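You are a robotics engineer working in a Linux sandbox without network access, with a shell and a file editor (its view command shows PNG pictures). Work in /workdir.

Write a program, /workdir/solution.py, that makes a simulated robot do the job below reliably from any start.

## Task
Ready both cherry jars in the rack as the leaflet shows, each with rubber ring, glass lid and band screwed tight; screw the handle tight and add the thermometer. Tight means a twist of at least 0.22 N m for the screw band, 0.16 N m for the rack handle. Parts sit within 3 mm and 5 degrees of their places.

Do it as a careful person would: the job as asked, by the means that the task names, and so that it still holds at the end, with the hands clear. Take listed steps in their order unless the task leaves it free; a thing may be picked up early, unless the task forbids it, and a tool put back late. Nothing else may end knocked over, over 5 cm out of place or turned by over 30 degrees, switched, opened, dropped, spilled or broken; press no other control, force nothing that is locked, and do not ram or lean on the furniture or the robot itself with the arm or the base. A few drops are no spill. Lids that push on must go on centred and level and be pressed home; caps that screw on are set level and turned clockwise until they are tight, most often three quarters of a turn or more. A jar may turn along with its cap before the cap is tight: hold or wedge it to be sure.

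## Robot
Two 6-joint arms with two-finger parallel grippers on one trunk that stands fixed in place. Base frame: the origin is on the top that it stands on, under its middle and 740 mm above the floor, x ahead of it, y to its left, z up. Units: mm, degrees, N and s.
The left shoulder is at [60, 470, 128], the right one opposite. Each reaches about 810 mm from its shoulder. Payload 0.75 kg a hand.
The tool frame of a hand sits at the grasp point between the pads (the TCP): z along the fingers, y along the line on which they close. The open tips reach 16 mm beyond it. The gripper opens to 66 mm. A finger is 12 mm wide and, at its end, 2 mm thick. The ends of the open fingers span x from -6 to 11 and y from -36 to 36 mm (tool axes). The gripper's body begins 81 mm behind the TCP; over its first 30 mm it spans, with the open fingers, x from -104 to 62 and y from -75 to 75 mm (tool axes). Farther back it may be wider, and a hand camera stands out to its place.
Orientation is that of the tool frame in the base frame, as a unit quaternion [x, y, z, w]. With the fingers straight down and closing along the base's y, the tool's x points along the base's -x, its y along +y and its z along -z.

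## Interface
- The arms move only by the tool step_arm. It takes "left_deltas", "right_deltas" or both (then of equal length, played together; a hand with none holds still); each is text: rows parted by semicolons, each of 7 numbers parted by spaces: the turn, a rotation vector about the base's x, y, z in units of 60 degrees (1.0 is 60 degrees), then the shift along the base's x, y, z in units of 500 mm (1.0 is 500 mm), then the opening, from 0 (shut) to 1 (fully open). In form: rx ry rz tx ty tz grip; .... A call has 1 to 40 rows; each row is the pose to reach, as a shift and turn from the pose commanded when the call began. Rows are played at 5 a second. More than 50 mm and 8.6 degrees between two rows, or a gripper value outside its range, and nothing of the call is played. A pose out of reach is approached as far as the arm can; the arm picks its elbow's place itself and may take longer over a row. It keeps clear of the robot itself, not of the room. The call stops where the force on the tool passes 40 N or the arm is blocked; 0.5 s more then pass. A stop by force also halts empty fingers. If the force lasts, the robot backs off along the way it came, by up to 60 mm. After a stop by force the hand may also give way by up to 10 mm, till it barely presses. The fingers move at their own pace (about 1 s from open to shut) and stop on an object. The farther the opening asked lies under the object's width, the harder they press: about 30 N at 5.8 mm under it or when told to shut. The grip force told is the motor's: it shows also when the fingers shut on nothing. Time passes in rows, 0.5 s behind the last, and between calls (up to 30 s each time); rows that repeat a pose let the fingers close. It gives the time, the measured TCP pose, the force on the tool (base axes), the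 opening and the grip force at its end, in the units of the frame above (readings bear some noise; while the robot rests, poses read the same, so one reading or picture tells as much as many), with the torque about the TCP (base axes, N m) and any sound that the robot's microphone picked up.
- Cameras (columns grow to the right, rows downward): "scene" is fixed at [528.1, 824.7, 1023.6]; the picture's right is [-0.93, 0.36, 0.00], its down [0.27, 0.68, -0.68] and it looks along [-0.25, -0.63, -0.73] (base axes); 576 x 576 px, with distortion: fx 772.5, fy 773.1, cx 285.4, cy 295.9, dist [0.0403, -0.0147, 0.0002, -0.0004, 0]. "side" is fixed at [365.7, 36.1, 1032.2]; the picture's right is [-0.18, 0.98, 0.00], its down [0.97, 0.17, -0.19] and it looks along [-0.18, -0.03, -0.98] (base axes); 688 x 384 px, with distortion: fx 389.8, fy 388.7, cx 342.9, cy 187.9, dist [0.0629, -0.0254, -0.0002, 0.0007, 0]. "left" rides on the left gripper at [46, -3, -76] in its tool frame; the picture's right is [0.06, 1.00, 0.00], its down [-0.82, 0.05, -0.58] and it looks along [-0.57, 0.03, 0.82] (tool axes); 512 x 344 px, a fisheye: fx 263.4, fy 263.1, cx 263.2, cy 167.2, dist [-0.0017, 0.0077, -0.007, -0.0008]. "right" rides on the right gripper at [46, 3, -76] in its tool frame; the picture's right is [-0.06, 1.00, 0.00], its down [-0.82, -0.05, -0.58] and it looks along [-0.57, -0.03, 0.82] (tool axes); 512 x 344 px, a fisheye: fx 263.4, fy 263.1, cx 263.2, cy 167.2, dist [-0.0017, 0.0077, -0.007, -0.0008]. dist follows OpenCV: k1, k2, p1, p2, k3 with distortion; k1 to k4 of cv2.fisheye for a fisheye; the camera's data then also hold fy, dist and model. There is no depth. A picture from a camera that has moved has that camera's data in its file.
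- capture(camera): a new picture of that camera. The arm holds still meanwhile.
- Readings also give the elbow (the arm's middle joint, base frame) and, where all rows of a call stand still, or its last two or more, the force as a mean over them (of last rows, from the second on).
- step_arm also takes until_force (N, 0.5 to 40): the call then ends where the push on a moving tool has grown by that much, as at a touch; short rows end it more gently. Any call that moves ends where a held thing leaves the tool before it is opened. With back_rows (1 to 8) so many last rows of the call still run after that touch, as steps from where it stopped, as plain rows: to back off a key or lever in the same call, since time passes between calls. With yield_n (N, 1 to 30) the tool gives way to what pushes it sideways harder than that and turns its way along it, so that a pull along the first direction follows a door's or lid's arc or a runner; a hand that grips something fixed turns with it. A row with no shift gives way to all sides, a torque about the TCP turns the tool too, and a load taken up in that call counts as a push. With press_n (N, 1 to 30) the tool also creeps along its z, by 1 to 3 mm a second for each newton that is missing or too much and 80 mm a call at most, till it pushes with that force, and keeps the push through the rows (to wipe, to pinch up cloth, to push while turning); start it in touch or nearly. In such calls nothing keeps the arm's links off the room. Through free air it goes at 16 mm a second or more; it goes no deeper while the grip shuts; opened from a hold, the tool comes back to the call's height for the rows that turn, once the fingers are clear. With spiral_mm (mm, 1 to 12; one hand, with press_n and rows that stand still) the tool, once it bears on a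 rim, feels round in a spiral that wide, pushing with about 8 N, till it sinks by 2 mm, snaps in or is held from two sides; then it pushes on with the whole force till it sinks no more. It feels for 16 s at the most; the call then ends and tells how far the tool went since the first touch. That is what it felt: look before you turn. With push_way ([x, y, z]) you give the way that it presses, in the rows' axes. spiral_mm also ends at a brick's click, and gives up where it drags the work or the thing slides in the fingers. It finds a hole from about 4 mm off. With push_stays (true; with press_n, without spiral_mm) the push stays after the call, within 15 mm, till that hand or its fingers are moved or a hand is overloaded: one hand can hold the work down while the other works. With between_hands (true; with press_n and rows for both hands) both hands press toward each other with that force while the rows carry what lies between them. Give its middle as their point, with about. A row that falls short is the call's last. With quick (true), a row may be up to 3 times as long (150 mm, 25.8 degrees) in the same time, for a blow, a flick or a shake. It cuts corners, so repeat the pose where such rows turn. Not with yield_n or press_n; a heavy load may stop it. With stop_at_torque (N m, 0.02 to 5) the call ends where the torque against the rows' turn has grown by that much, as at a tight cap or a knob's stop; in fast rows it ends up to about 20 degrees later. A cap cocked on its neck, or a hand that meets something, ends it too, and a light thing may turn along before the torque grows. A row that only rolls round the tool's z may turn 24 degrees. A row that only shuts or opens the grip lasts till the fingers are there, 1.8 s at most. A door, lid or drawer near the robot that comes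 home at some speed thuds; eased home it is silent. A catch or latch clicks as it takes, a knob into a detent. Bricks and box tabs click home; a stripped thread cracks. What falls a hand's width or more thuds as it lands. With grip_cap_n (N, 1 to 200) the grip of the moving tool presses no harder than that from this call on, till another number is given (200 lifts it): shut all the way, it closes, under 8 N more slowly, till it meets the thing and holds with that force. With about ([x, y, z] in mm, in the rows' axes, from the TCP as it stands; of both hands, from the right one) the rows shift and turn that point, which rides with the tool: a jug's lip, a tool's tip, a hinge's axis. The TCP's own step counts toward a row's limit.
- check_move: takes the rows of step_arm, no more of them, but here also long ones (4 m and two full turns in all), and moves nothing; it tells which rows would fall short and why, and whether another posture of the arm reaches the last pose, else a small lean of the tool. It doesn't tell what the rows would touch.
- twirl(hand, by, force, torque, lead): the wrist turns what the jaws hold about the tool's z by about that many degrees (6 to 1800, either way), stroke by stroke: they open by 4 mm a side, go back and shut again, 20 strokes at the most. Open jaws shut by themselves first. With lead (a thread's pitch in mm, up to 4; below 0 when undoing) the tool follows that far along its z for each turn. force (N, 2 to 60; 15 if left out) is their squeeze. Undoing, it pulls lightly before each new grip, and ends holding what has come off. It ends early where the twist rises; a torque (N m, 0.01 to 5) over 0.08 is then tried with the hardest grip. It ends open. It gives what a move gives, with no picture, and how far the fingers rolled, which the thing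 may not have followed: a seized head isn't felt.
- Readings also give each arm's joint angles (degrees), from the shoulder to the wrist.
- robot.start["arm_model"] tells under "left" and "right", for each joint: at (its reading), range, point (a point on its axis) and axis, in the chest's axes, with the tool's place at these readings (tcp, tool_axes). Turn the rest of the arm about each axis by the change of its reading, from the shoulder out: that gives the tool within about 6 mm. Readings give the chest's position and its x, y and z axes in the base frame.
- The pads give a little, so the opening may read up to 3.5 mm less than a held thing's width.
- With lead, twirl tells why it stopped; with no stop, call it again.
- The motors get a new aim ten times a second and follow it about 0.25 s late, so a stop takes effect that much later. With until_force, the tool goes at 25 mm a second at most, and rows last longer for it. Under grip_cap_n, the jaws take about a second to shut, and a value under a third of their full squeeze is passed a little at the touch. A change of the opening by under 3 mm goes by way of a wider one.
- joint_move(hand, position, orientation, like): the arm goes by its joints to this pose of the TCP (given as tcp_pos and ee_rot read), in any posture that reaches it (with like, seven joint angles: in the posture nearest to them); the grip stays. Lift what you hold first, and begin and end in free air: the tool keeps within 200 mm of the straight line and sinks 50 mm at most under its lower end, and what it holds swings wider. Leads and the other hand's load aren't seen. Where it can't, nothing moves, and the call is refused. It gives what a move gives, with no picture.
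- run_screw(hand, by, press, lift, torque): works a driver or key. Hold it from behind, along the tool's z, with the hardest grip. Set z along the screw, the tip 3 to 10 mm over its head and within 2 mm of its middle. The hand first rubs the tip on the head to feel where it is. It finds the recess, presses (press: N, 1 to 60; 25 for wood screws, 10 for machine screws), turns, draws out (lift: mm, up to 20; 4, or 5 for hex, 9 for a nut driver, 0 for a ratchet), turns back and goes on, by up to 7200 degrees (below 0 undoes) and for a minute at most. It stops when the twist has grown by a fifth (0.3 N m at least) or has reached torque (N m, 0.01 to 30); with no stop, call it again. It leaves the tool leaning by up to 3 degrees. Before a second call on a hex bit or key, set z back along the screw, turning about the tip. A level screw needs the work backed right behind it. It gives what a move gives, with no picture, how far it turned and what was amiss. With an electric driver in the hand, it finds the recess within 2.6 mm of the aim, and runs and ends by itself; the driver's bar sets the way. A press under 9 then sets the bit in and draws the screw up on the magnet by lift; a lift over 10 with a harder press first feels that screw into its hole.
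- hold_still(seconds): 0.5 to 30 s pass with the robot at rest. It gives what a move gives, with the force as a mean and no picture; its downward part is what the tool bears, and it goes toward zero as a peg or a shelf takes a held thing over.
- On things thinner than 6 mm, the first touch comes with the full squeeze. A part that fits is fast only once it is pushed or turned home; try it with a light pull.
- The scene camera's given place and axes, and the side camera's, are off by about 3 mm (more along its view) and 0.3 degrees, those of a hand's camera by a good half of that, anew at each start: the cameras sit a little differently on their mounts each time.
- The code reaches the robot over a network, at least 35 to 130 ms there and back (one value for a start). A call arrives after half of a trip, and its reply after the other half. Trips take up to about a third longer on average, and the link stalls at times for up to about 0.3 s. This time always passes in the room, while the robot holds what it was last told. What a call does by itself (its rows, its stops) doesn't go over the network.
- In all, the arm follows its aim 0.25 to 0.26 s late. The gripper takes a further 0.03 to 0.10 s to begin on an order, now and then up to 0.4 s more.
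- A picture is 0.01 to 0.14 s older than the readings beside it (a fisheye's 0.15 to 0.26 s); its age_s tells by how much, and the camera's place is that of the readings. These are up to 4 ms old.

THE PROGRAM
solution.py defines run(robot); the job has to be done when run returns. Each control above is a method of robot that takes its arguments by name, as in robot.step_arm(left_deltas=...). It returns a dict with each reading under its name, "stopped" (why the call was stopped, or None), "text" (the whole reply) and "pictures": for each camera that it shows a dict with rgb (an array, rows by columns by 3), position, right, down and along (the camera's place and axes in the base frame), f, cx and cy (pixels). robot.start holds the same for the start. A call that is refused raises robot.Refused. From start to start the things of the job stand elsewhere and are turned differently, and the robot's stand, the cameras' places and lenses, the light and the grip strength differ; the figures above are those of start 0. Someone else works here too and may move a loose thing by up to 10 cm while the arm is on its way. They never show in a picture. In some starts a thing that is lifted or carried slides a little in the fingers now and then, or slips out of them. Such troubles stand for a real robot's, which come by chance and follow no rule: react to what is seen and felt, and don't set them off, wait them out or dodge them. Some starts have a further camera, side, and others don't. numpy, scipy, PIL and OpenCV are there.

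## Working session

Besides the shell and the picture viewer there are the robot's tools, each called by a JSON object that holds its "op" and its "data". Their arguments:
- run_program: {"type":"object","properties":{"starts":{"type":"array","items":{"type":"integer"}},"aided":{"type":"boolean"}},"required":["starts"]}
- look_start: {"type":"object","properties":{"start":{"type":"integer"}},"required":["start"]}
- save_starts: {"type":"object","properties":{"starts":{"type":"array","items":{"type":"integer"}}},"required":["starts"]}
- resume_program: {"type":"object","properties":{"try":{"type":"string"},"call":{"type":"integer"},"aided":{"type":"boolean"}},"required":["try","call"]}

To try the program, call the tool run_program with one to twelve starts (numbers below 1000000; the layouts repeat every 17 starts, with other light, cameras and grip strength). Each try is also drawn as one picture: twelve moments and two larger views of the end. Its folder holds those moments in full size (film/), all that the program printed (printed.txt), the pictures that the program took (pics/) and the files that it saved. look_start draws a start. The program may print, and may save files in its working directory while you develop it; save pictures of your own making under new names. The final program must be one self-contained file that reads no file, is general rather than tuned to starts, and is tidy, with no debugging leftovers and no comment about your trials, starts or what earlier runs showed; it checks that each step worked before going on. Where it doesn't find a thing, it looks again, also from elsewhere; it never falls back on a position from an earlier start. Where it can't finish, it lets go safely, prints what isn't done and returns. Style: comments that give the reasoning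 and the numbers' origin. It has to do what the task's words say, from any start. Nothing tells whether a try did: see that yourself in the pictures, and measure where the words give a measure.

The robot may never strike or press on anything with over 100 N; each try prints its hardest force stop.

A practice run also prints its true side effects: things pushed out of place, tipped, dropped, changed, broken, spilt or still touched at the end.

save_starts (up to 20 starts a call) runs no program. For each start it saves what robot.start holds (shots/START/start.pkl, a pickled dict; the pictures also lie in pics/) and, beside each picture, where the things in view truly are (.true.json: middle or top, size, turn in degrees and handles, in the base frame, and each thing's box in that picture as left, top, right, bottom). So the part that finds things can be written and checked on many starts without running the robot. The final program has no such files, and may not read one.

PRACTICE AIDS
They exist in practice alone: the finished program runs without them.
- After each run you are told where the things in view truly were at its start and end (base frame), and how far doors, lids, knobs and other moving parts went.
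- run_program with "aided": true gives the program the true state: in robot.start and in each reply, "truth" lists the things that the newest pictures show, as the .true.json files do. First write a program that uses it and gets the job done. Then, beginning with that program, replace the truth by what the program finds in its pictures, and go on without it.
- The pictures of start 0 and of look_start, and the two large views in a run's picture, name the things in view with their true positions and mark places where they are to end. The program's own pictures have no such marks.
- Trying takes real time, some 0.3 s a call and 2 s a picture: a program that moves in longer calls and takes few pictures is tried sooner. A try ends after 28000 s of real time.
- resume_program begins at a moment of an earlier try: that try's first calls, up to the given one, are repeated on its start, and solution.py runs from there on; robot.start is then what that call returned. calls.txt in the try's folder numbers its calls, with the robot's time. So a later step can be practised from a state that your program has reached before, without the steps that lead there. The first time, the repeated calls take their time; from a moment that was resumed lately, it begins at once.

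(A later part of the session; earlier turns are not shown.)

{"op": "run_program", "data": {"starts": [0], "aided": true}}

```text
start 0: the program ran to its end; ended at 40 s after 40 calls; force stops 0; side effects: none; picture: runs/003_start0/film.png
truly, at the start (base frame, mm): boiler rack middle [141.0, 35.0, 22.0], turned 78.0 degrees; open jar of cherries middle [-9.0, -143.0, 53.0], turned 71.0 degrees; rubber ring middle [256.0, -261.0, 18.0], turned 76.0 degrees; glass lid middle [289.0, 174.0, 6.0], turned 100.0 degrees; open jar of cherries middle [149.0, -274.0, 53.0], turned 89.0 degrees; rubber ring middle [276.0, -184.0, 18.0], turned 76.0 degrees; glass lid middle [210.0, 298.0, 6.0], turned 101.0 degrees; bottling thermometer middle [18.0, 310.0, 82.0], turned 107.0 degrees; screw band middle [214.0, 210.0, 14.0], turned 86.0 degrees; screw band middle [136.0, 287.0, 14.0], turned 84.0 degrees; rack handle middle [42.0, 233.0, 88.0], turned 107.0 degrees; ring board middle [266.0, -222.0, 8.0], turned 76.0 degrees; handle holder middle [30.0, 271.0, 20.0], turned 107.0 degrees
truly, at the end (base frame, mm): boiler rack middle [141.0, 35.0, 22.0], turned 78.0 degrees; open jar of cherries middle [-9.0, -143.0, 53.0], turned 71.0 degrees; rubber ring middle [256.0, -261.0, 18.0], turned 76.0 degrees; glass lid middle [289.0, 174.0, 6.0], turned 100.0 degrees; open jar of cherries middle [149.0, -274.0, 53.0], turned 89.0 degrees; rubber ring middle [276.0, -184.0, 18.0], turned 76.0 degrees; glass lid middle [210.0, 298.0, 6.0], turned 101.0 degrees; bottling thermometer middle [18.0, 310.0, 82.0], turned 107.0 degrees; screw band middle [214.0, 210.0, 14.0], turned 86.0 degrees; screw band middle [136.0, 287.0, 14.0], turned 84.0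 degrees; rack handle middle [42.0, 233.0, 88.0], turned 107.0 degrees; ring board middle [266.0, -222.0, 8.0], turned 76.0 degrees; handle holder middle [30.0, 271.0, 20.0], turned 107.0 degrees; leaflet middle [-214.0, -45.0, 133.0], turned 95.0 degrees
ght_elbow', "right joints allow a turn about the tool's z of", 'chest position', 'chest axes', 'truth', 'pictures'])
taken
dict_keys(['stopped', 'text', 'taken', 'truth', 'pictures'])
left to [200 200 260] err [ 2.6 -3.6 -0.6] [0.3 0.6 0.4] F [2.7, -6.1, 2.0] T [-0.16, -0.2, 0.03] op 66.0 0.0 None t 5.7 []
left to [140  60 200] err [-3.3 10.7 -0.2] [-0.1  0.4 -0.2] F [-2.2, 7.3, -2.1] T [0.24, -0.02, -0.01] op 66.0 0.1 None t 7.3 []
left to [140  60 130] err [-1.2 -4.5  7.9] [-1.  -0.2 -0.3] F [1.0, -0.4, 3.3] T [0.19, 0.1, 0.0] op 66.0 0.0 None t 8.4 []
left to [141  35  80] err [ 0.5  2.3 -5.6] [ 1.1 -0.1 -0.1] F [0.3, 6.7, 0.6] T [0.22, 0.08, -0.01] op 66.0 0.1 None t 11.1 []
left to [141  35  80] err [-0.6 -1.  -1.1] [0.8 1.2 0.3] F [-0.9, 2.6, 0.2] T [-0.01, 0.01, -0.01] op 66.0 0.1 None t 14.5 []
left to [155  98  60] err [ 0.4  0.6 -8.9] [ 2.4 -0.4 -0.6] F [1.4, -8.7, -0.7] T [0.21, 0.02, -0.01] op 66.0 0.1 None t 17.9 []
left to [214 210 100] err [ 1.9 -5.4  5.7] [-1.1 -0.2  0.5] F [3.9, -6.3, -0.6] T [-0.21, -0.13, -0.03] op 66.0 0.1 None t 19.3 []
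left to [214 210  60] err [-0.4  1.6 10.6] [-1.2 -0.3  0.1] F [-0.1, -0.4, 4.0] T [0.16, 0.1, 0.04] op 66.0 0.0 None t 20.4 []
left to [289 174  40] err [-8.   6.3 -4.6] [ 0.5  0.5 -0.2] F [-5.1, 4.4, 0.6] T [0.18, 0.17, 0.04] op 66.0 0.1 None t 21.7 []
left to [250 200 240] err [  9.9  -7.4 -13.7] [1.3 1.4 0.5] F [1.1, 0.2, -4.1] T [-0.14, -0.13, 0.01] op 66.0 0.0 None t 23.8 []
left to [ 42 233 220] err [-2.8 -2.2 11.2] [-1.   0.3 -0.4] F [-1.1, -6.1, 3.7] T [0.22, 0.01, -0.02] op 66.0 0.1 None t 25.6 []
left to [130 290 230] err [ 0.3 -0.3  1.6] [-0.1  1.5  0. ] F [2.1, -4.5, 2.4] T [-0.22, -0.1, 0.06] op 66.0 0.1 None t 28.1 []
right to [ 256 -261  100] err [-1.1 -0.5  7. ] [-1.1 -0.4  0.7] F [0.1, 1.3, 2.9] T [-0.17, 0.09, 0.0] op 66.0 0.1 None t 31.8 []
right to [ 256 -261   45] err [-0.4  0.8 -0.6] [-0.4 -0.2 -0.4] F [0.2, 1.1, 2.5] T [-0.12, 0.11, 0.0] op 66.0 0.0 None t 32.9 []
right to [ 256 -261   45] err [-1.8 -3.7 -3.6] [-0.5  1.  -0.3] F [-1.8, -1.4, -0.5] T [-0.01, -0.01, 0.04] op 66.0 0.0 None t 36.2 []
right to [ 256 -261  180] err [-0.1  2.1 -8.5] [-0.9  0.9  0.1] F [1.3, 0.8, -4.3] T [0.14, -0.13, 0.0] op 66.0 0.2 None t 37.6 []
right to [ 149 -274  180] err [4.3 3.3 9.2] [ 0.6 -0.8 -0.1] F [2.5, 3.9, 1.4] T [0.2, -0.04, 0.02] op 66.0 0.0 None t 38.9 []
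right to [ 149 -274  135] err [-0.8 -3.4  3.2] [ 0.6 -1.   0. ] F [-0.1, -0.7, 3.0] T [-0.15, 0.06, 0.01] op 66.0 0.0 None t 40.0 []
```

```bash
cd /workdir; ls runs/003_start0 runs/003_start0/pics | head -70; head -40 runs/003_start0/printed.txt; head -5 runs/003_start0/calls.txt
```

```text
runs/003_start0:
calls.txt
film
film.png
log.pkl
pics
printed.txt
solution.py

runs/003_start0/pics:
000_left.json
000_left.png
000_right.json
000_right.png
000_scene.json
000_scene.png
000_side.json
000_side.png
002_right.json
002_right.png
005_left.json
005_left.png
007_left.json
007_left.png
009_left.json
009_left.png
012_left.json
012_left.png
014_left.json
014_left.png
017_left.json
017_left.png
019_left.json
019_left.png
021_left.json
021_left.png
023_left.json
023_left.png
026_left.json
026_left.png
028_left.json
028_left.png
030_left.json
030_left.png
033_right.json
033_right.png
035_right.json
035_right.png
037_right.json
037_right.png
040_right.json
040_right.png
042_right.json
042_right.png
044_right.json
044_right.png
045_scene.json
045_scene.png
046_side.json
046_side.png
/workdir/runs/003_start0 ['Refused', '__class__', '__delattr__', '__dict__', '__dir__', '__doc__', '__eq__', '__firstlineno__', '__format__', '__ge__', '__getattr__', '__getattribute__', '__getstate__', '__gt__', '__hash__', '__init__', '__init_subclass__', '__le__', '__lt__', '__module__', '__ne__', '__new__', '__reduce__', '__reduce_ex__', '__repr__', '__setattr__', '__sizeof__', '__static_attributes__', '__str__', '__subclasshook__', '__weakref__', '_answer', '_n', 'start']
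right to [ 250 -250  260] err [1.  0.9 5.5] [-0.3  2.1 -0.2] F [3.1, 4.7, 3.7] T [-0.19, 0.12, -0.03] op 66.0 0.1 None t 3.2 []
t: 3.2
left_tcp_pos: [350.1, 229.7, 253.9]
left_ee_rot: [0.0, 1.0, 0.004, -0.003]
left_contact_force: [-0.3, 0.2, -1.9]
left_wrist_torque: [-0.02, -0.07, 0.0]
left_opening: 66.0
left_finger_force: 0.1
left_joint angles: [39.7, 4.0, 0.0, 80.1, -0.1, 96.5, 39.6]
left_elbow: [121.9, 419.0, 423.1]
right_tcp_pos: [251.0, -249.1, 265.5]
right_ee_rot: [-0.706, 0.708, 0.011, -0.015]
right_contact_force: [3.1, 4.7, 3.7]
right_wrist_torque: [-0.19, 0.12, -0.03]
right_opening: 66.0
right_finger_force: 0.1
right_joint angles: [48.3, -11.4, 0.0, 95.4, 1.3, 97.6, -41.4]
right_elbow: [60.1, -471.0, 433.8]
right joints allow a turn about the tool's z of: [210.0, -130.0]
chest position: [-0.1, 0.1, 128.0]
chest axes: [[1.0, 0.0, 0.0], [0.0, 1.0, 0.0], [0.0, 0.0, 1.0]]
dict_keys(['stopped', 'text', 't', 'left_tcp_pos', 'left_ee_rot', 'left_contact_force', 'left_wrist_torque', 'left_opening', 'left_finger_force', 'left_joint angles', 'left_elbow', 'right_tcp_pos', 'right_ee_rot', 'right_contact_force', 'right_wrist_torque', 'right_opening', 'right_finger_force', 'right_joint angles', 'right_elbow', "right joints allow a turn about the tool's z of", 'chest position', 'chest axes', 'truth', 'pictures'])
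taken
dict_keys(['stopped', 'text', 'taken', 'truth', 'pictures'])
left to [200 200 260] err [ 2.6 -3.6 -0.6] [0.3 0.6 0.4] F [2.7, -6.1, 2.0] T [-0.16, -0.2, 0.03] op 66.0 0.0 None t 5.7 []
left to [140  60 200] err [-3.3 10.7 -0.2] [-0.1  0.4 -0.2] F [-2.2, 7.3, -2.1] T [0.24, -0.02, -0.01] op 66.0 0.1 None t 7.3 []
left to [140  60 130] err [-1.2 -4.5  7.9] [-1.  -0.2 -0.3] F [1.0, -0.4, 3.3] T [0.19, 0.1, 0.0] op 66.0 0.0 None t 8.4 []
left to [141  35  80] err [ 0.5  2.3 -5.6] [ 1.1 -0.1 -0.1] F [0.3, 6.7, 0.6] T [0.22, 0.08, -0.01] op 66.0 0.1 None t 11.1 []
left to [141  35  80] err [-0.6 -1.  -1.1] [0.8 1.2 0.3] F [-0.9, 2.6, 0.2] T [-0.01, 0.01, -0.01] op 66.0 0.1 None t 14.5 []
left to [155  98  60] err [ 0.4  0.6 -8.9] [ 2.4 -0.4 -0.6] F [1.4, -8.7, -0.7] T [0.21, 0.02, -0.01] op 66.0 0.1 None t 17.9 []
left to [214 210 100] err [ 1.9 -5.4  5.7] [-1.1 -0.2  0.5] F [3.9, -6.3, -0.6] T [-0.21, -0.13, -0.03] op 66.0 0.1 None t 19.3 []
left to [214 210  60] err [-0.4  1.6 10.6] [-1.2 -0.3  0.1] F [-0.1, -0.4, 4.0] T [0.16, 0.1, 0.04] op 66.0 0.0 None t 20.4 []
left to [289 174  40] err [-8.   6.3 -4.6] [ 0.5  0.5 -0.2] F [-5.1, 4.4, 0.6] T [0.18, 0.17, 0.04] op 66.0 0.1 None t 21.7 []
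left to [250 200 240] err [  9.9  -7.4 -13.7] [1.3 1.4 0.5] F [1.1, 0.2, -4.1] T [-0.14, -0.13, 0.01] op 66.0 0.0 None t 23.8 []
left to [ 42 233 220] err [-2.8 -2.2 11.2] [-1.   0.3 -0.4] F [-1.1, -6.1, 3.7] T [0.22, 0.01, -0.02] op 66.0 0.1 None t 25.6 []
left to [130 290 230] err [ 0.3 -0.3  1.6] [-0.1  1.5  0. ] F [2.1, -4.5, 2.4] T [-0.22, -0.1, 0.06] op 66.0 0.1 None t 28.1 []
right to [ 256 -261  100] err [-1.1 -0.5  7. ] [-1.1 -0.4  0.7] F [0.1, 1.3, 2.9] T [-0.17, 0.09, 0.0] op 66.0 0.1 None t 31.8 []
right to [ 256 -261   45] err [-0.4  0.8 -0.6] [-0.4 -0.2 -0.4] F [0.2, 1.1, 2.5] T [-0.12, 0.11, 0.0] op 66.0 0.0 None t 32.9 []
right to [ 256 -261   45] err [-1.8 -3.7 -3.6] [-0.5  1.  -0.3] F [-1.8, -1.4, -0.5] T [-0.01, -0.01, 0.04] op 66.0 0.0 None t 36.2 []
1 3.2 s step_arm
2 3.3 s capture
3 5.7 s step_arm
4 5.8 s capture
5 7.3 s step_arm
```

```bash
cd /workdir; cat > dev/grid.py <<'EOF'
import sys,cv2,numpy as np,os
def grid(l,n):
    h=max(i.shape[0] for i in l); w=max(i.shape[1] for i in l)
    l=[cv2.copyMakeBorder(i,0,h-i.shape[0],0,w-i.shape[1],cv2.BORDER_CONSTANT) for i in l]
    while len(l)%n: l.append(l[0]*0)
    return np.vstack([np.hstack(l[i:i+n]) for i in range(0,len(l),n)])
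if __name__=='__main__':
    out,n,sc=sys.argv[1],int(sys.argv[2]),float(sys.argv[3])
    l=[]
    for f in sys.argv[4:]:
        im=cv2.resize(cv2.imread(f),None,fx=sc,fy=sc,interpolation=cv2.INTER_CUBIC if sc>1 else cv2.INTER_AREA)
        cv2.putText(im,os.path.basename(f)[:-4],(3,im.shape[0]-5),0,0.5,(0,255,255),1); l.append(im)
    cv2.imwrite(out,grid(l,n))
EOF
P=runs/003_start0/pics; python3 dev/grid.py v/a.png 3 1.2 $P/{005,007,009,012,014,017,019,021,023,026,028,030}_left.png;  python3 dev/grid.py v/b.png 3 1.2 $P/{033,035,037,040,042,044}_right.png
```

```text
(no output)
```

View /workdir/v/a.png

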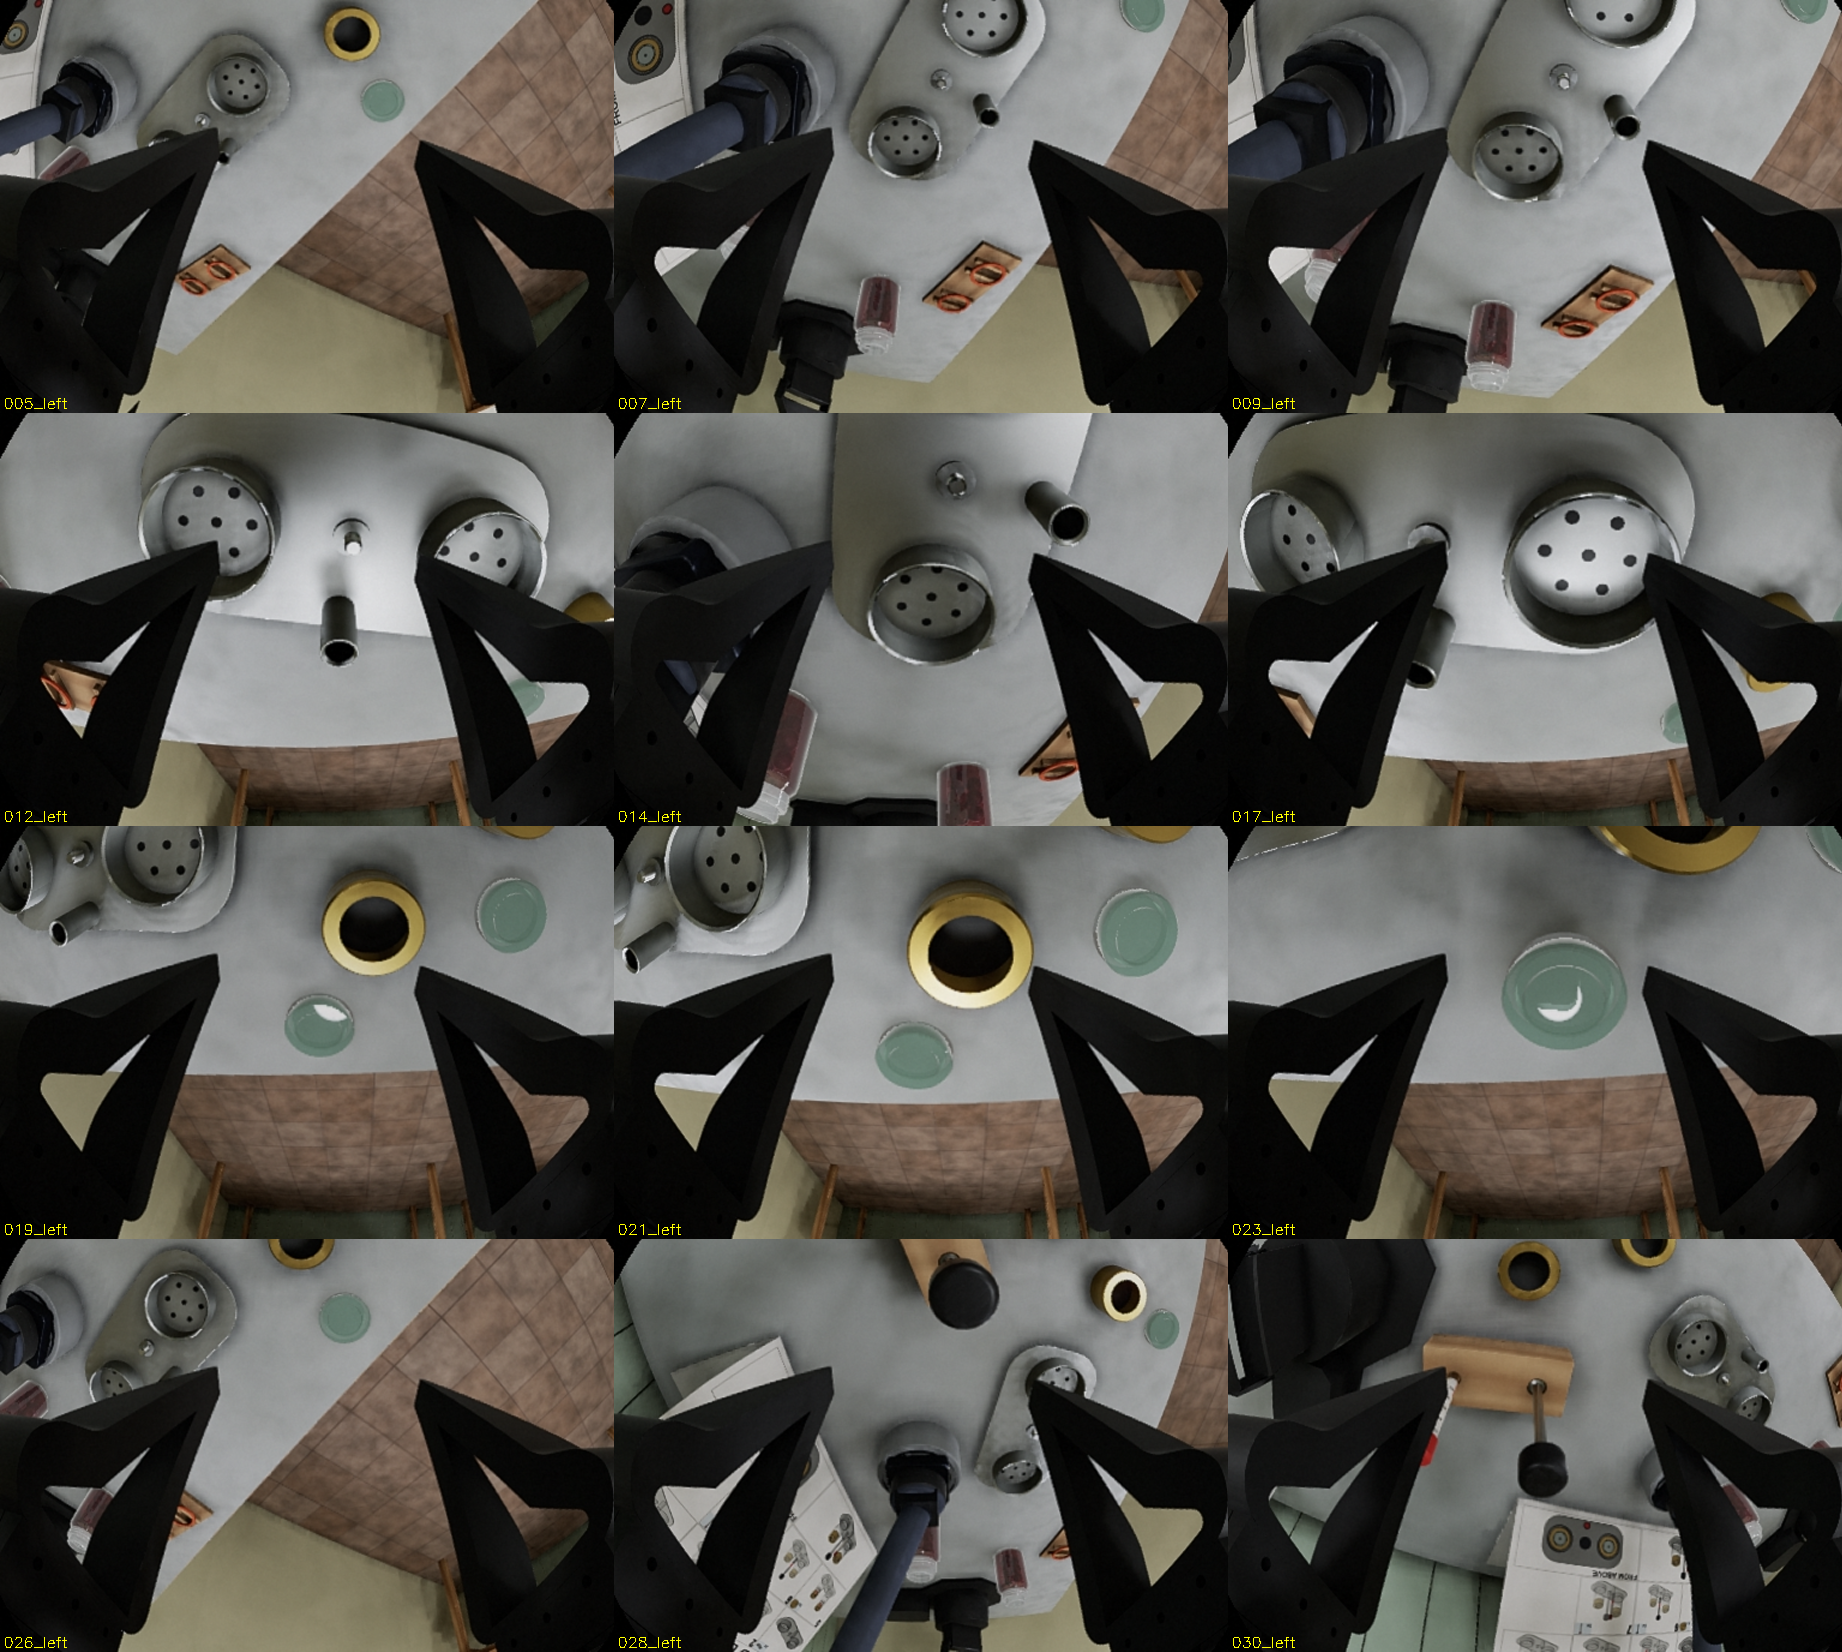

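View /workdir/v/b.png

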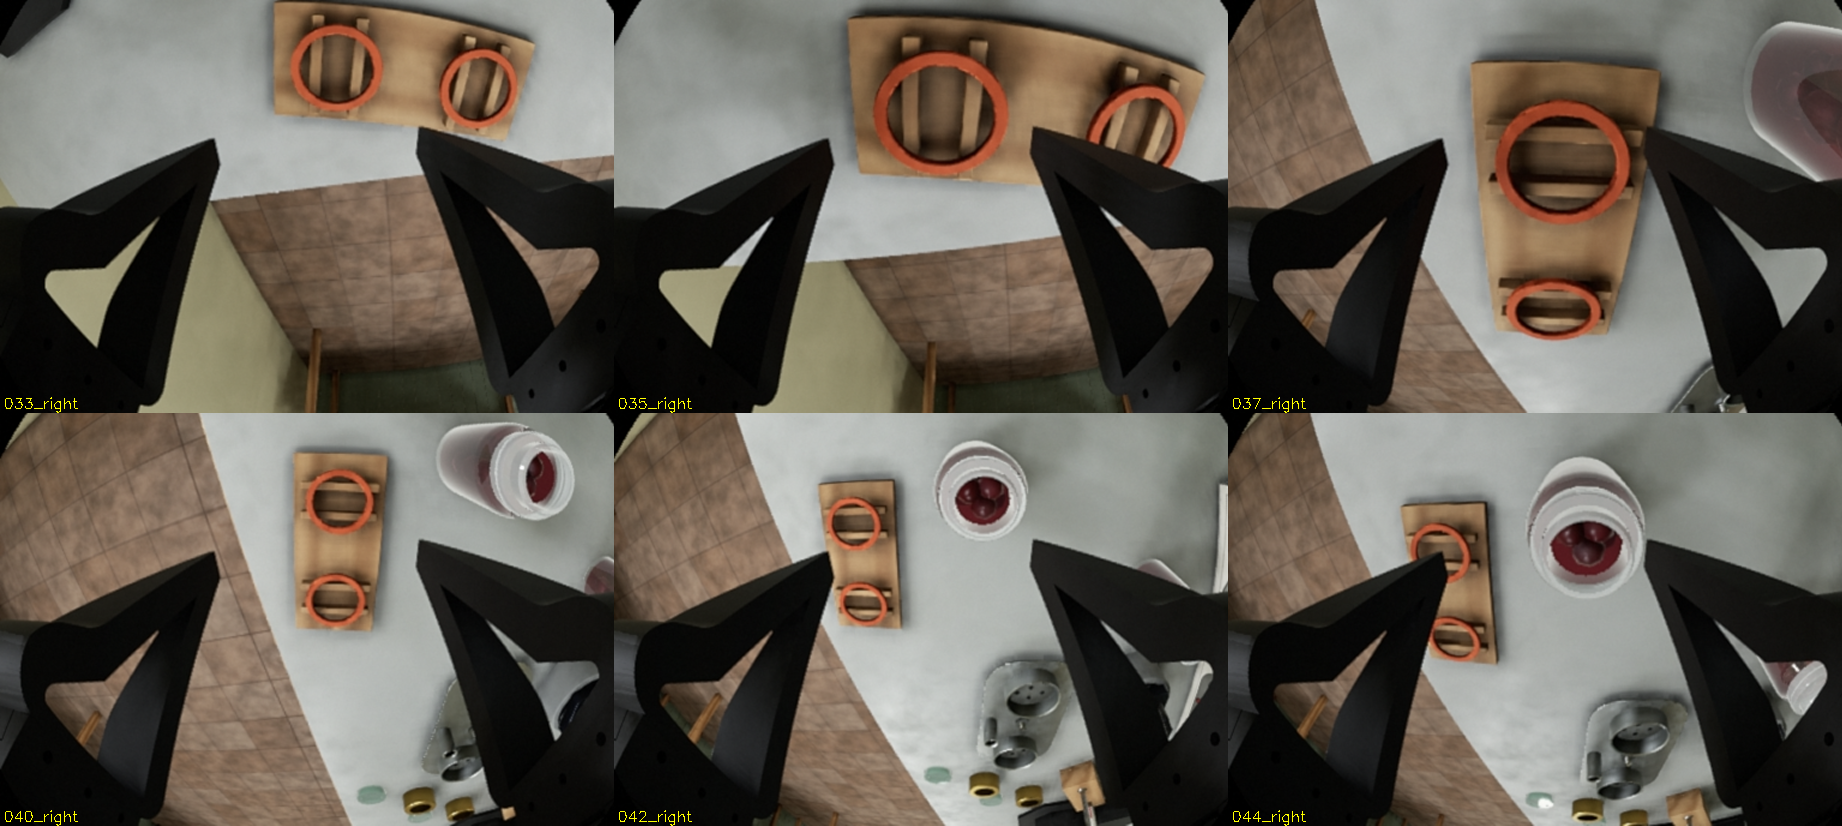

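```bash
cd /workdir; cat > dev/crop.py <<'EOF'
import sys,cv2,numpy as np,os
sys.path.insert(0,'/workdir/dev')
from grid import grid
# usage: out ncols  file:x0,y0,x1,y1:scale ...
l=[]
for a in sys.argv[3:]:
    f,b,sc=a.split(':'); x0,y0,x1,y1=map(int,b.split(',')); sc=float(sc)
    im=cv2.resize(cv2.imread(f)[y0:y1,x0:x1],None,fx=sc,fy=sc,interpolation=cv2.INTER_CUBIC)
    cv2.putText(im,os.path.basename(f)[:-4],(3,im.shape[0]-5),0,0.5,(0,255,255),1); l.append(im)
cv2.imwrite(sys.argv[1],grid(l,int(sys.argv[2])))
EOF
P=runs/003_start0/pics; python3 dev/crop.py v/a.png 3 $P/044_right.png:230,25,370,165:4 $P/040_right.png:350,0,490,140:4 $P/014_left.png:250,10,400,150:3.7 $P/012_left.png:230,75,370,215:4 $P/023_left.png:210,70,350,210:4 $P/009_left.png:170,235,270,335:5.6
python3 - <<'EOF'
import pickle
L=pickle.load(open('/workdir/runs/003_start0/log.pkl','rb'))
print(L[2][2]['truth'][:3]); print(L[1][2]['truth'][:2]); print({k:v for k,v in L[2][2]['pictures']['right'].items() if k!='rgb'})
EOF
```

```text
[{'name': 'boiler rack', 'centre': [141.0, 35.0, 22.0], 'size': [216.0, 112.0, 44.0], 'yaw': 78.0, 'tilt': 0, 'foot_top_z': [0.0, 44.0]}, {'name': 'open jar of cherries', 'centre': [-9.0, -143.0, 53.0], 'size': [58.0, 58.0, 106.0], 'yaw': 71.0, 'tilt': 0, 'foot_top_z': [0.0, 106.0]}, {'name': 'rubber ring', 'centre': [256.0, -261.0, 18.0], 'size': [48.0, 46.0, 4.0], 'yaw': 76.0, 'tilt': 0, 'foot_top_z': [16.0, 20.0]}]
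[{'name': 'boiler rack', 'centre': [141.0, 35.0, 22.0], 'size': [216.0, 112.0, 44.0], 'yaw': 78.0, 'tilt': 0, 'foot_top_z': [0.0, 44.0]}, {'name': 'open jar of cherries', 'centre': [-9.0, -143.0, 53.0], 'size': [58.0, 58.0, 106.0], 'yaw': 71.0, 'tilt': 0, 'foot_top_z': [0.0, 106.0]}]
{'position': array([ 250.4, -296.4,  341.8]), 'right': array([-0.9974,  0.0622,  0.0362]), 'down': array([0.0717, 0.8198, 0.5682]), 'along': array([ 0.0056,  0.5693, -0.8221]), 'f': 263.4, 'cx': 263.2, 'cy': 167.2, 'fy': 263.1, 'dist': array([-0.0017,  0.0077, -0.007 , -0.0008]), 'model': 'fisheye', 'age_s': 0.221}
```

View /workdir/v/a.png

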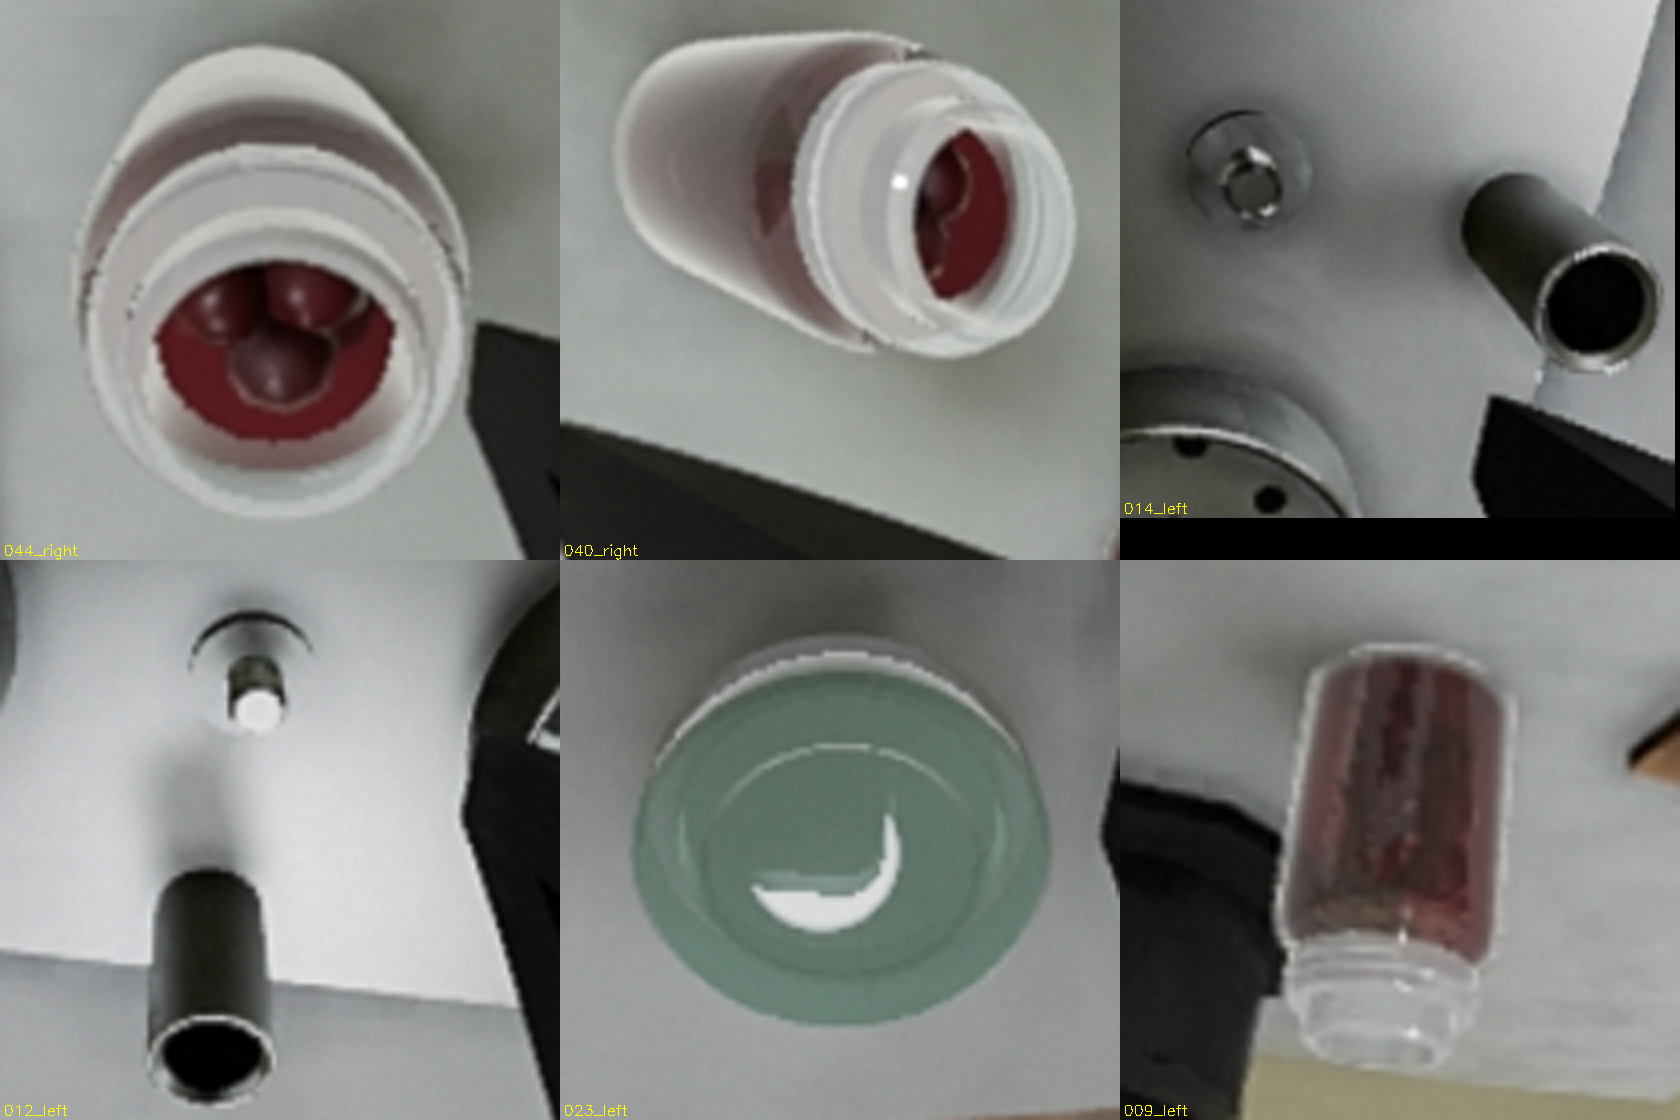

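```bash
cd /workdir; cat > dev/cam.py <<'EOF'
import numpy as np, cv2, pickle
from scipy.spatial.transform import Rotation as Rot
class Cam:
    def __init__(s,p):
        s.rgb=p['rgb']; s.p=np.array(p['position'],float)
        M=np.array([p['right'],p['down'],p['along']],float).T
        u,_,vt=np.linalg.svd(M); s.R=u@vt
        s.f=np.array([p['f'],p.get('fy',p['f'])]); s.c=np.array([p['cx'],p['cy']]); s.k=np.array(p.get('dist',[0]*5),float); s.fish=p.get('model')=='fisheye'
    def pix(s,X):
        X=np.atleast_2d(X); k=s.k
        if s.fish:
            r=np.hypot(X[:,0],X[:,1])+1e-9; t=np.arctan2(r,X[:,2]); t2=t*t
            td=t*(1+t2*(k[0]+t2*(k[1]+t2*(k[2]+t2*k[3]))))
            return X[:,:2]*(td/r)[:,None]*s.f+s.c
        x=X[:,0]/X[:,2]; y=X[:,1]/X[:,2]; r2=x*x+y*y; g=1+r2*(k[0]+r2*(k[1]+r2*k[4]))
        return np.c_[x*g+2*k[2]*x*y+k[3]*(r2+2*x*x), y*g+k[2]*(r2+2*y*y)+2*k[3]*x*y]*s.f+s.c
    def proj(s,P): return s.pix((np.atleast_2d(P)-s.p)@s.R)
    def rays(s,uv):
        q=(np.atleast_2d(uv)-s.c)/s.f; k=s.k
        if s.fish:
            td=np.hypot(*q.T)+1e-12; t=td.copy()
            for _ in range(8):
                t2=t*t; t=td/(1+t2*(k[0]+t2*(k[1]+t2*(k[2]+t2*k[3]))))
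            return np.c_[q*(np.sin(t)/td)[:,None],np.cos(t)]
        x=q.copy()
        for _ in range(8): x=x+q-(s.pix(np.c_[x,np.ones(len(x))])-s.c)/s.f
        d=np.c_[x,np.ones(len(x))]; return d/np.linalg.norm(d,axis=1)[:,None]
    def onplane(s,uv,z):
        d=s.rays(uv)@s.R.T; return s.p+d*((z-s.p[2])/d[:,2])[:,None]
def shots(path):
    L=pickle.load(open(path,'rb')); last={}; out=[]
    for i,(n,k,o) in enumerate(L):
        for a,b in o.items():
            if a.startswith(('left','right')) or a=='t': last[a]=b
        if n=='capture':
            c=k['camera']; out.append(dict(i=i,cam=c,pic=o['pictures'][c],st=dict(last),truth=o.get('truth')))
    return L,out
def circ(c,r,z,n=60):
    a=np.linspace(0,2*np.pi,n); return np.c_[c[0]+r*np.cos(a),c[1]+r*np.sin(a),np.full(n,z)]
def draw(im,cam,P,sc,col=(255,0,255)):
    uv=(cam.proj(P)+0.5)*sc-0.5
    cv2.polylines(im,[np.int32(np.clip(uv,-1e4,1e4)*16)],False,col,1,cv2.LINE_AA,4)
EOF
cat > dev/t1.py <<'EOF'
import sys; sys.path.insert(0,'dev')
from cam import *; from grid import grid
L,S=shots('runs/003_start0/log.pkl')
ims=[]
for s in [S[i] for i in (1,2,4,7,9,12,15,16,17)]:
    c=Cam(s['pic']); sc=1.2; im=cv2.resize(c.rgb[:,:,::-1],None,fx=sc,fy=sc)
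    for t in L[0][2]['truth']:
        if t['size'][0]-t['size'][1]<3: draw(im,c,circ(t['centre'],t['size'][0]/2,t['foot_top_z'][1]),sc)
        else:
            R=Rot.from_euler('z',t['yaw'],degrees=True); a,b=t['size'][0]/2,t['size'][1]/2
            Q=np.array([[a,b,0],[a,-b,0],[-a,-b,0],[-a,b,0],[a,b,0]]); Q=np.vstack([np.linspace(Q[i],Q[i+1],15) for i in range(4)])
            draw(im,c,R.apply(Q)+[*t['centre'][:2],40 if 'holder' in t['name'] else 3],sc)
    ims.append(im)
cv2.imwrite('v/a.png',grid(ims,3))
EOF
python3 dev/t1.py
```

```text
(no output)
```

View /workdir/v/a.png

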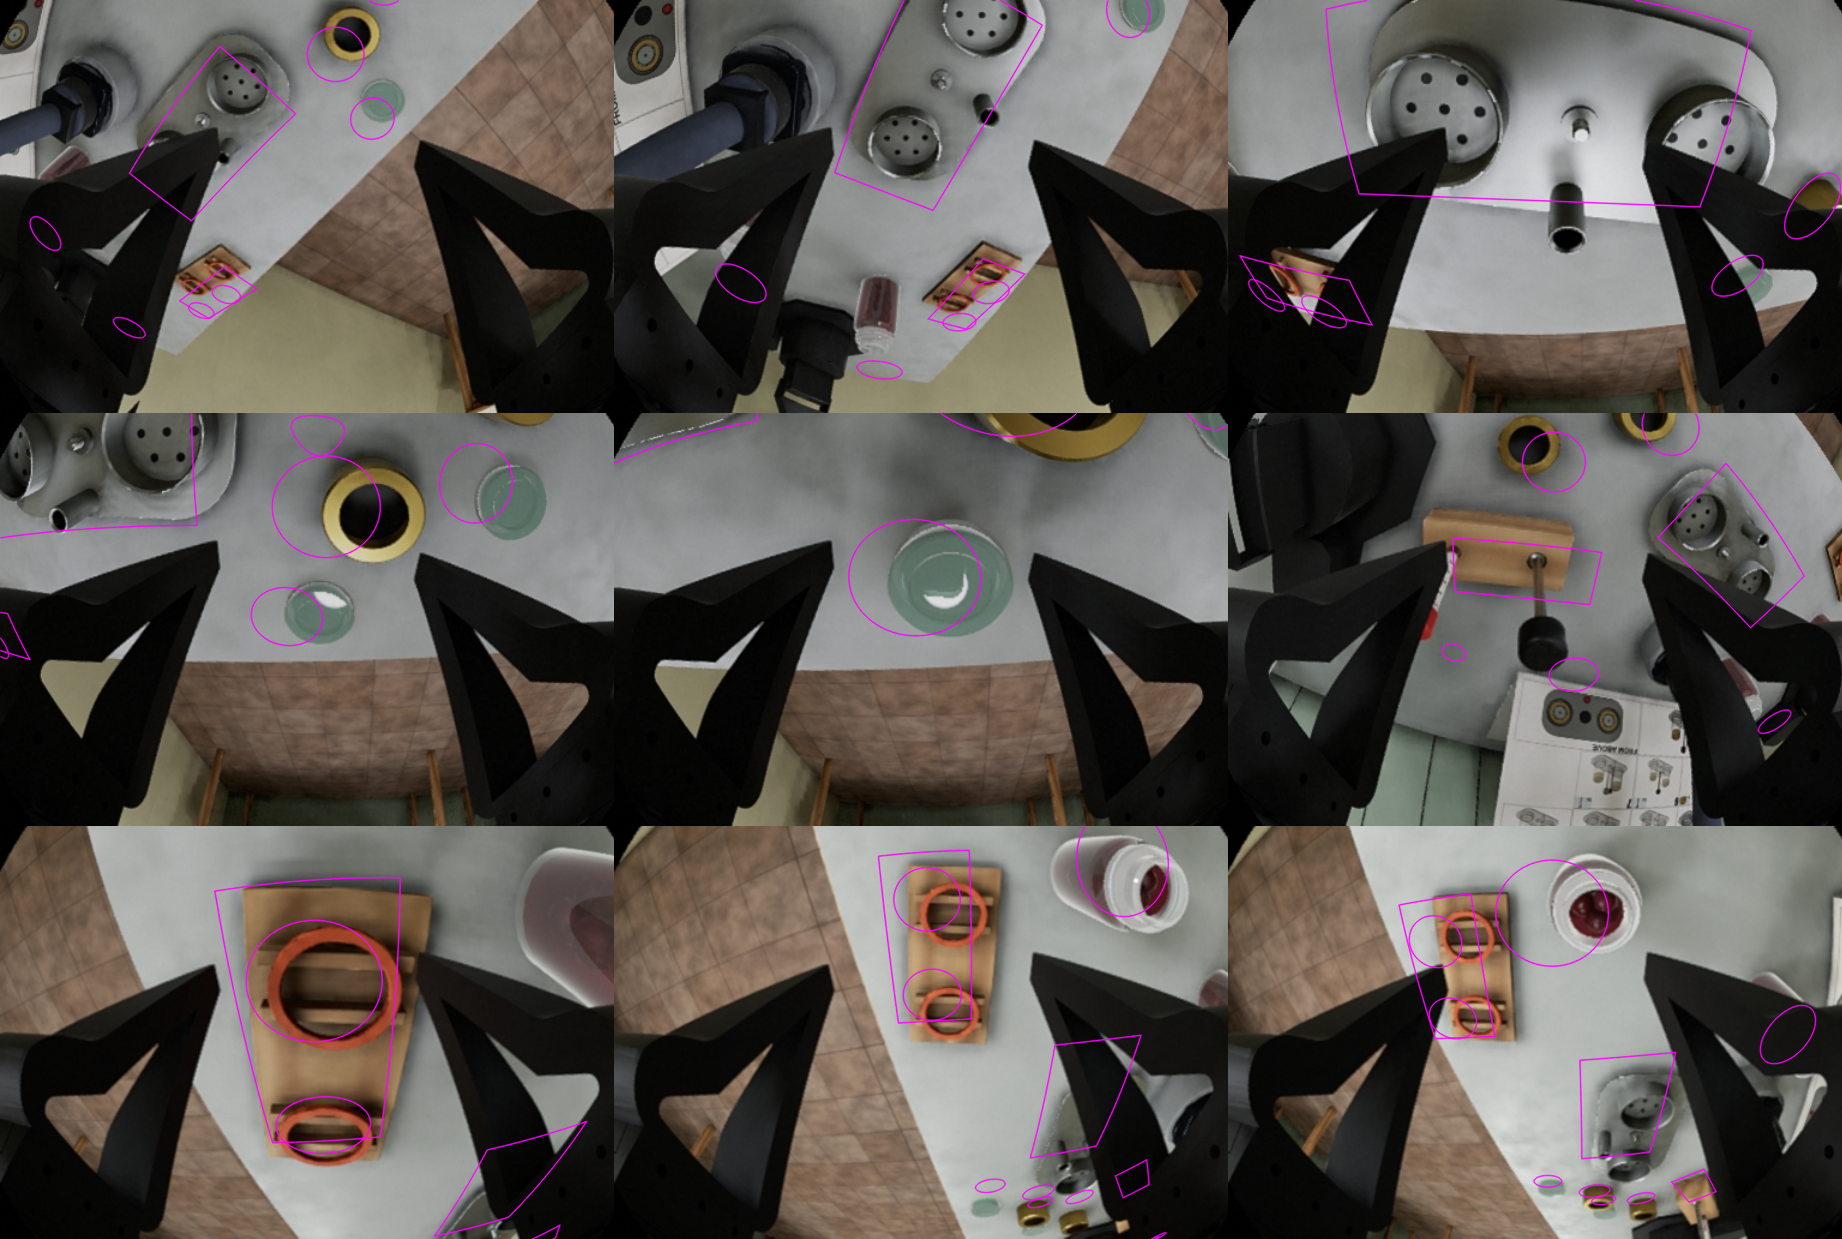

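```bash
cd /workdir; cat > dev/base1.py <<'EOF'
import numpy as np, pickle, time, os
from scipy.spatial.transform import Rotation as Rot
LOG=[]
def down(yaw,pitch=0,roll=0):
    return Rot.from_euler('z',yaw,degrees=True)*Rot.from_quat([0,1,0,0])*Rot.from_euler('yx',[pitch,roll],degrees=True)
class Bot:
    def __init__(s, robot):
        s.r=robot; s.last=dict(robot.start); s.grip={'left':1.0,'right':1.0}
        s.cmd={h:(s.pose(h)[0],down(0)) for h in s.grip}
        LOG.append(('start',{},robot.start))
    def call(s,name,**k):
        o=getattr(s.r,name)(**k)
        o['cmd']={h:(c[0].copy(),c[1].as_quat()) for h,c in s.cmd.items()}
        LOG.append((name,k,o))
        for a,b in o.items():
            if a.startswith(('left_','right_')) or a=='t': s.last[a]=b
        return o
    def pose(s,h):
        return np.array(s.last[h+'_tcp_pos'],float), Rot.from_quat(s.last[h+'_ee_rot'])
    def rows(s,h,p,R,step=40,ang=7,hold=0):
        p0,R0=s.cmd[h]
        d=np.array(p,float)-p0; rv=np.degrees((R*R0.inv()).as_rotvec())
        n=int(max(1,np.ceil(np.linalg.norm(d)/step),np.ceil(np.linalg.norm(rv)/ang)))
        fr=[(i+1)/n for i in range(n)]+[1]*hold
        return ';'.join(' '.join('%.6f'%v for v in [*(rv*f/60),*(d*f/500),s.grip[h]]) for f in fr)
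    def ok(s,h,p,R):
        return s.r.check_move(**{h+'_deltas':s.rows(h,p,R)})
    def move(s,h,p,R,grip=None,step=40,ang=7,hold=0,**k):
        if grip is not None: s.grip[h]=grip
        rows=s.rows(h,p,R,step,ang,hold)
        s.cmd[h]=(np.array(p,float),R)
        o=s.call('step_arm',**{h+'_deltas':rows},**k)
        p1,R1=s.pose(h)
        print(h,'to',np.round(p,1),'err',np.round(p1-p,1),np.round(np.degrees((R1*R.inv()).as_rotvec()),1),'F',o[h+'_contact_force'],'T',o[h+'_wrist_torque'],'op',o[h+'_opening'],o[h+'_finger_force'],o['stopped'],'t',o['t'],o[h+'_joint angles'])
        if len(o['text'].split('chest axes')[1].split('\n'))>1: print('   ',o['text'].split('chest axes')[1].split('\n')[1:])
        return o
    def cap(s,c): return s.call('capture',camera=c)
def dump():
    pickle.dump(LOG,open('log.pkl','wb'))
EOF
cat dev/base1.py > solution.py; cat >> solution.py <<'EOF'
def run(robot):
    b=Bot(robot)
    rack=[t for t in robot.start['truth'] if t['name']=='boiler rack'][0]
    c=np.array(rack['centre']); rng=np.random.default_rng(1)
    try:
        b.move('right',[250,-330,280],down(30))
        for h,sg in(('left',1),('right',-1)):
            for i in range(36):
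                if i<22:
                    z=rng.uniform(110,200); yaw=-80*sg+rng.uniform(-75,75); pit=rng.uniform(-12,12); rol=rng.uniform(-10,10)
                    R=down(yaw,pit,rol); d=R.apply([-0.33,0,0.94]); cam=c+[*rng.uniform(-15,15,2),-22]-d*(z+76)/-d[2]
                    p=cam-R.apply([46,0,-76])
                else:
                    p=np.array([rng.uniform(120,330),sg*rng.uniform(90,230),rng.uniform(215,290)])
                    yaw=np.degrees(np.arctan2(c[1]-p[1],c[0]-p[0]))+rng.uniform(-12,12); R=down(yaw,rng.uniform(-16,0),rng.uniform(-5,5))
                if np.hypot(*p[:2])<120: continue
                if abs(p[1]-c[1])>60 and p[2]<200: p[2]=200
                if i==22: b.move(h,[*b.cmd[h][0][:2],230],b.cmd[h][1])
                o=b.ok(h,p,R)
                if i<2: print(o['text'],o.keys())
                b.move(h,p,R,hold=2); b.cap(h)
            b.move(h,[c[0]+10,c[1]+20*sg,215],down(-80*sg))
            p=np.array([c[0]+10,c[1]+20*sg,150]); R=down(-80*sg); b.move(h,p,R)
            for ax in range(3):
                for d in [1]*2+[2]*5+[-2]*10+[2]*4:
                    p=p+np.eye(3)[ax]*d; b.move(h,p,R)
                    if d==-2 and rng.random()<.25 or d==2 and rng.random()<.15: b.cap(h)
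            b.call('hold_still',seconds=5); print(b.pose(h)[0])
            b.move(h,[c[0]+10,c[1]+20*sg,240],down(-80*sg))
            b.move(h,[250,330*sg,280],down(-30*sg))
    finally:
        dump()
EOF
```

```text
(no output)
```

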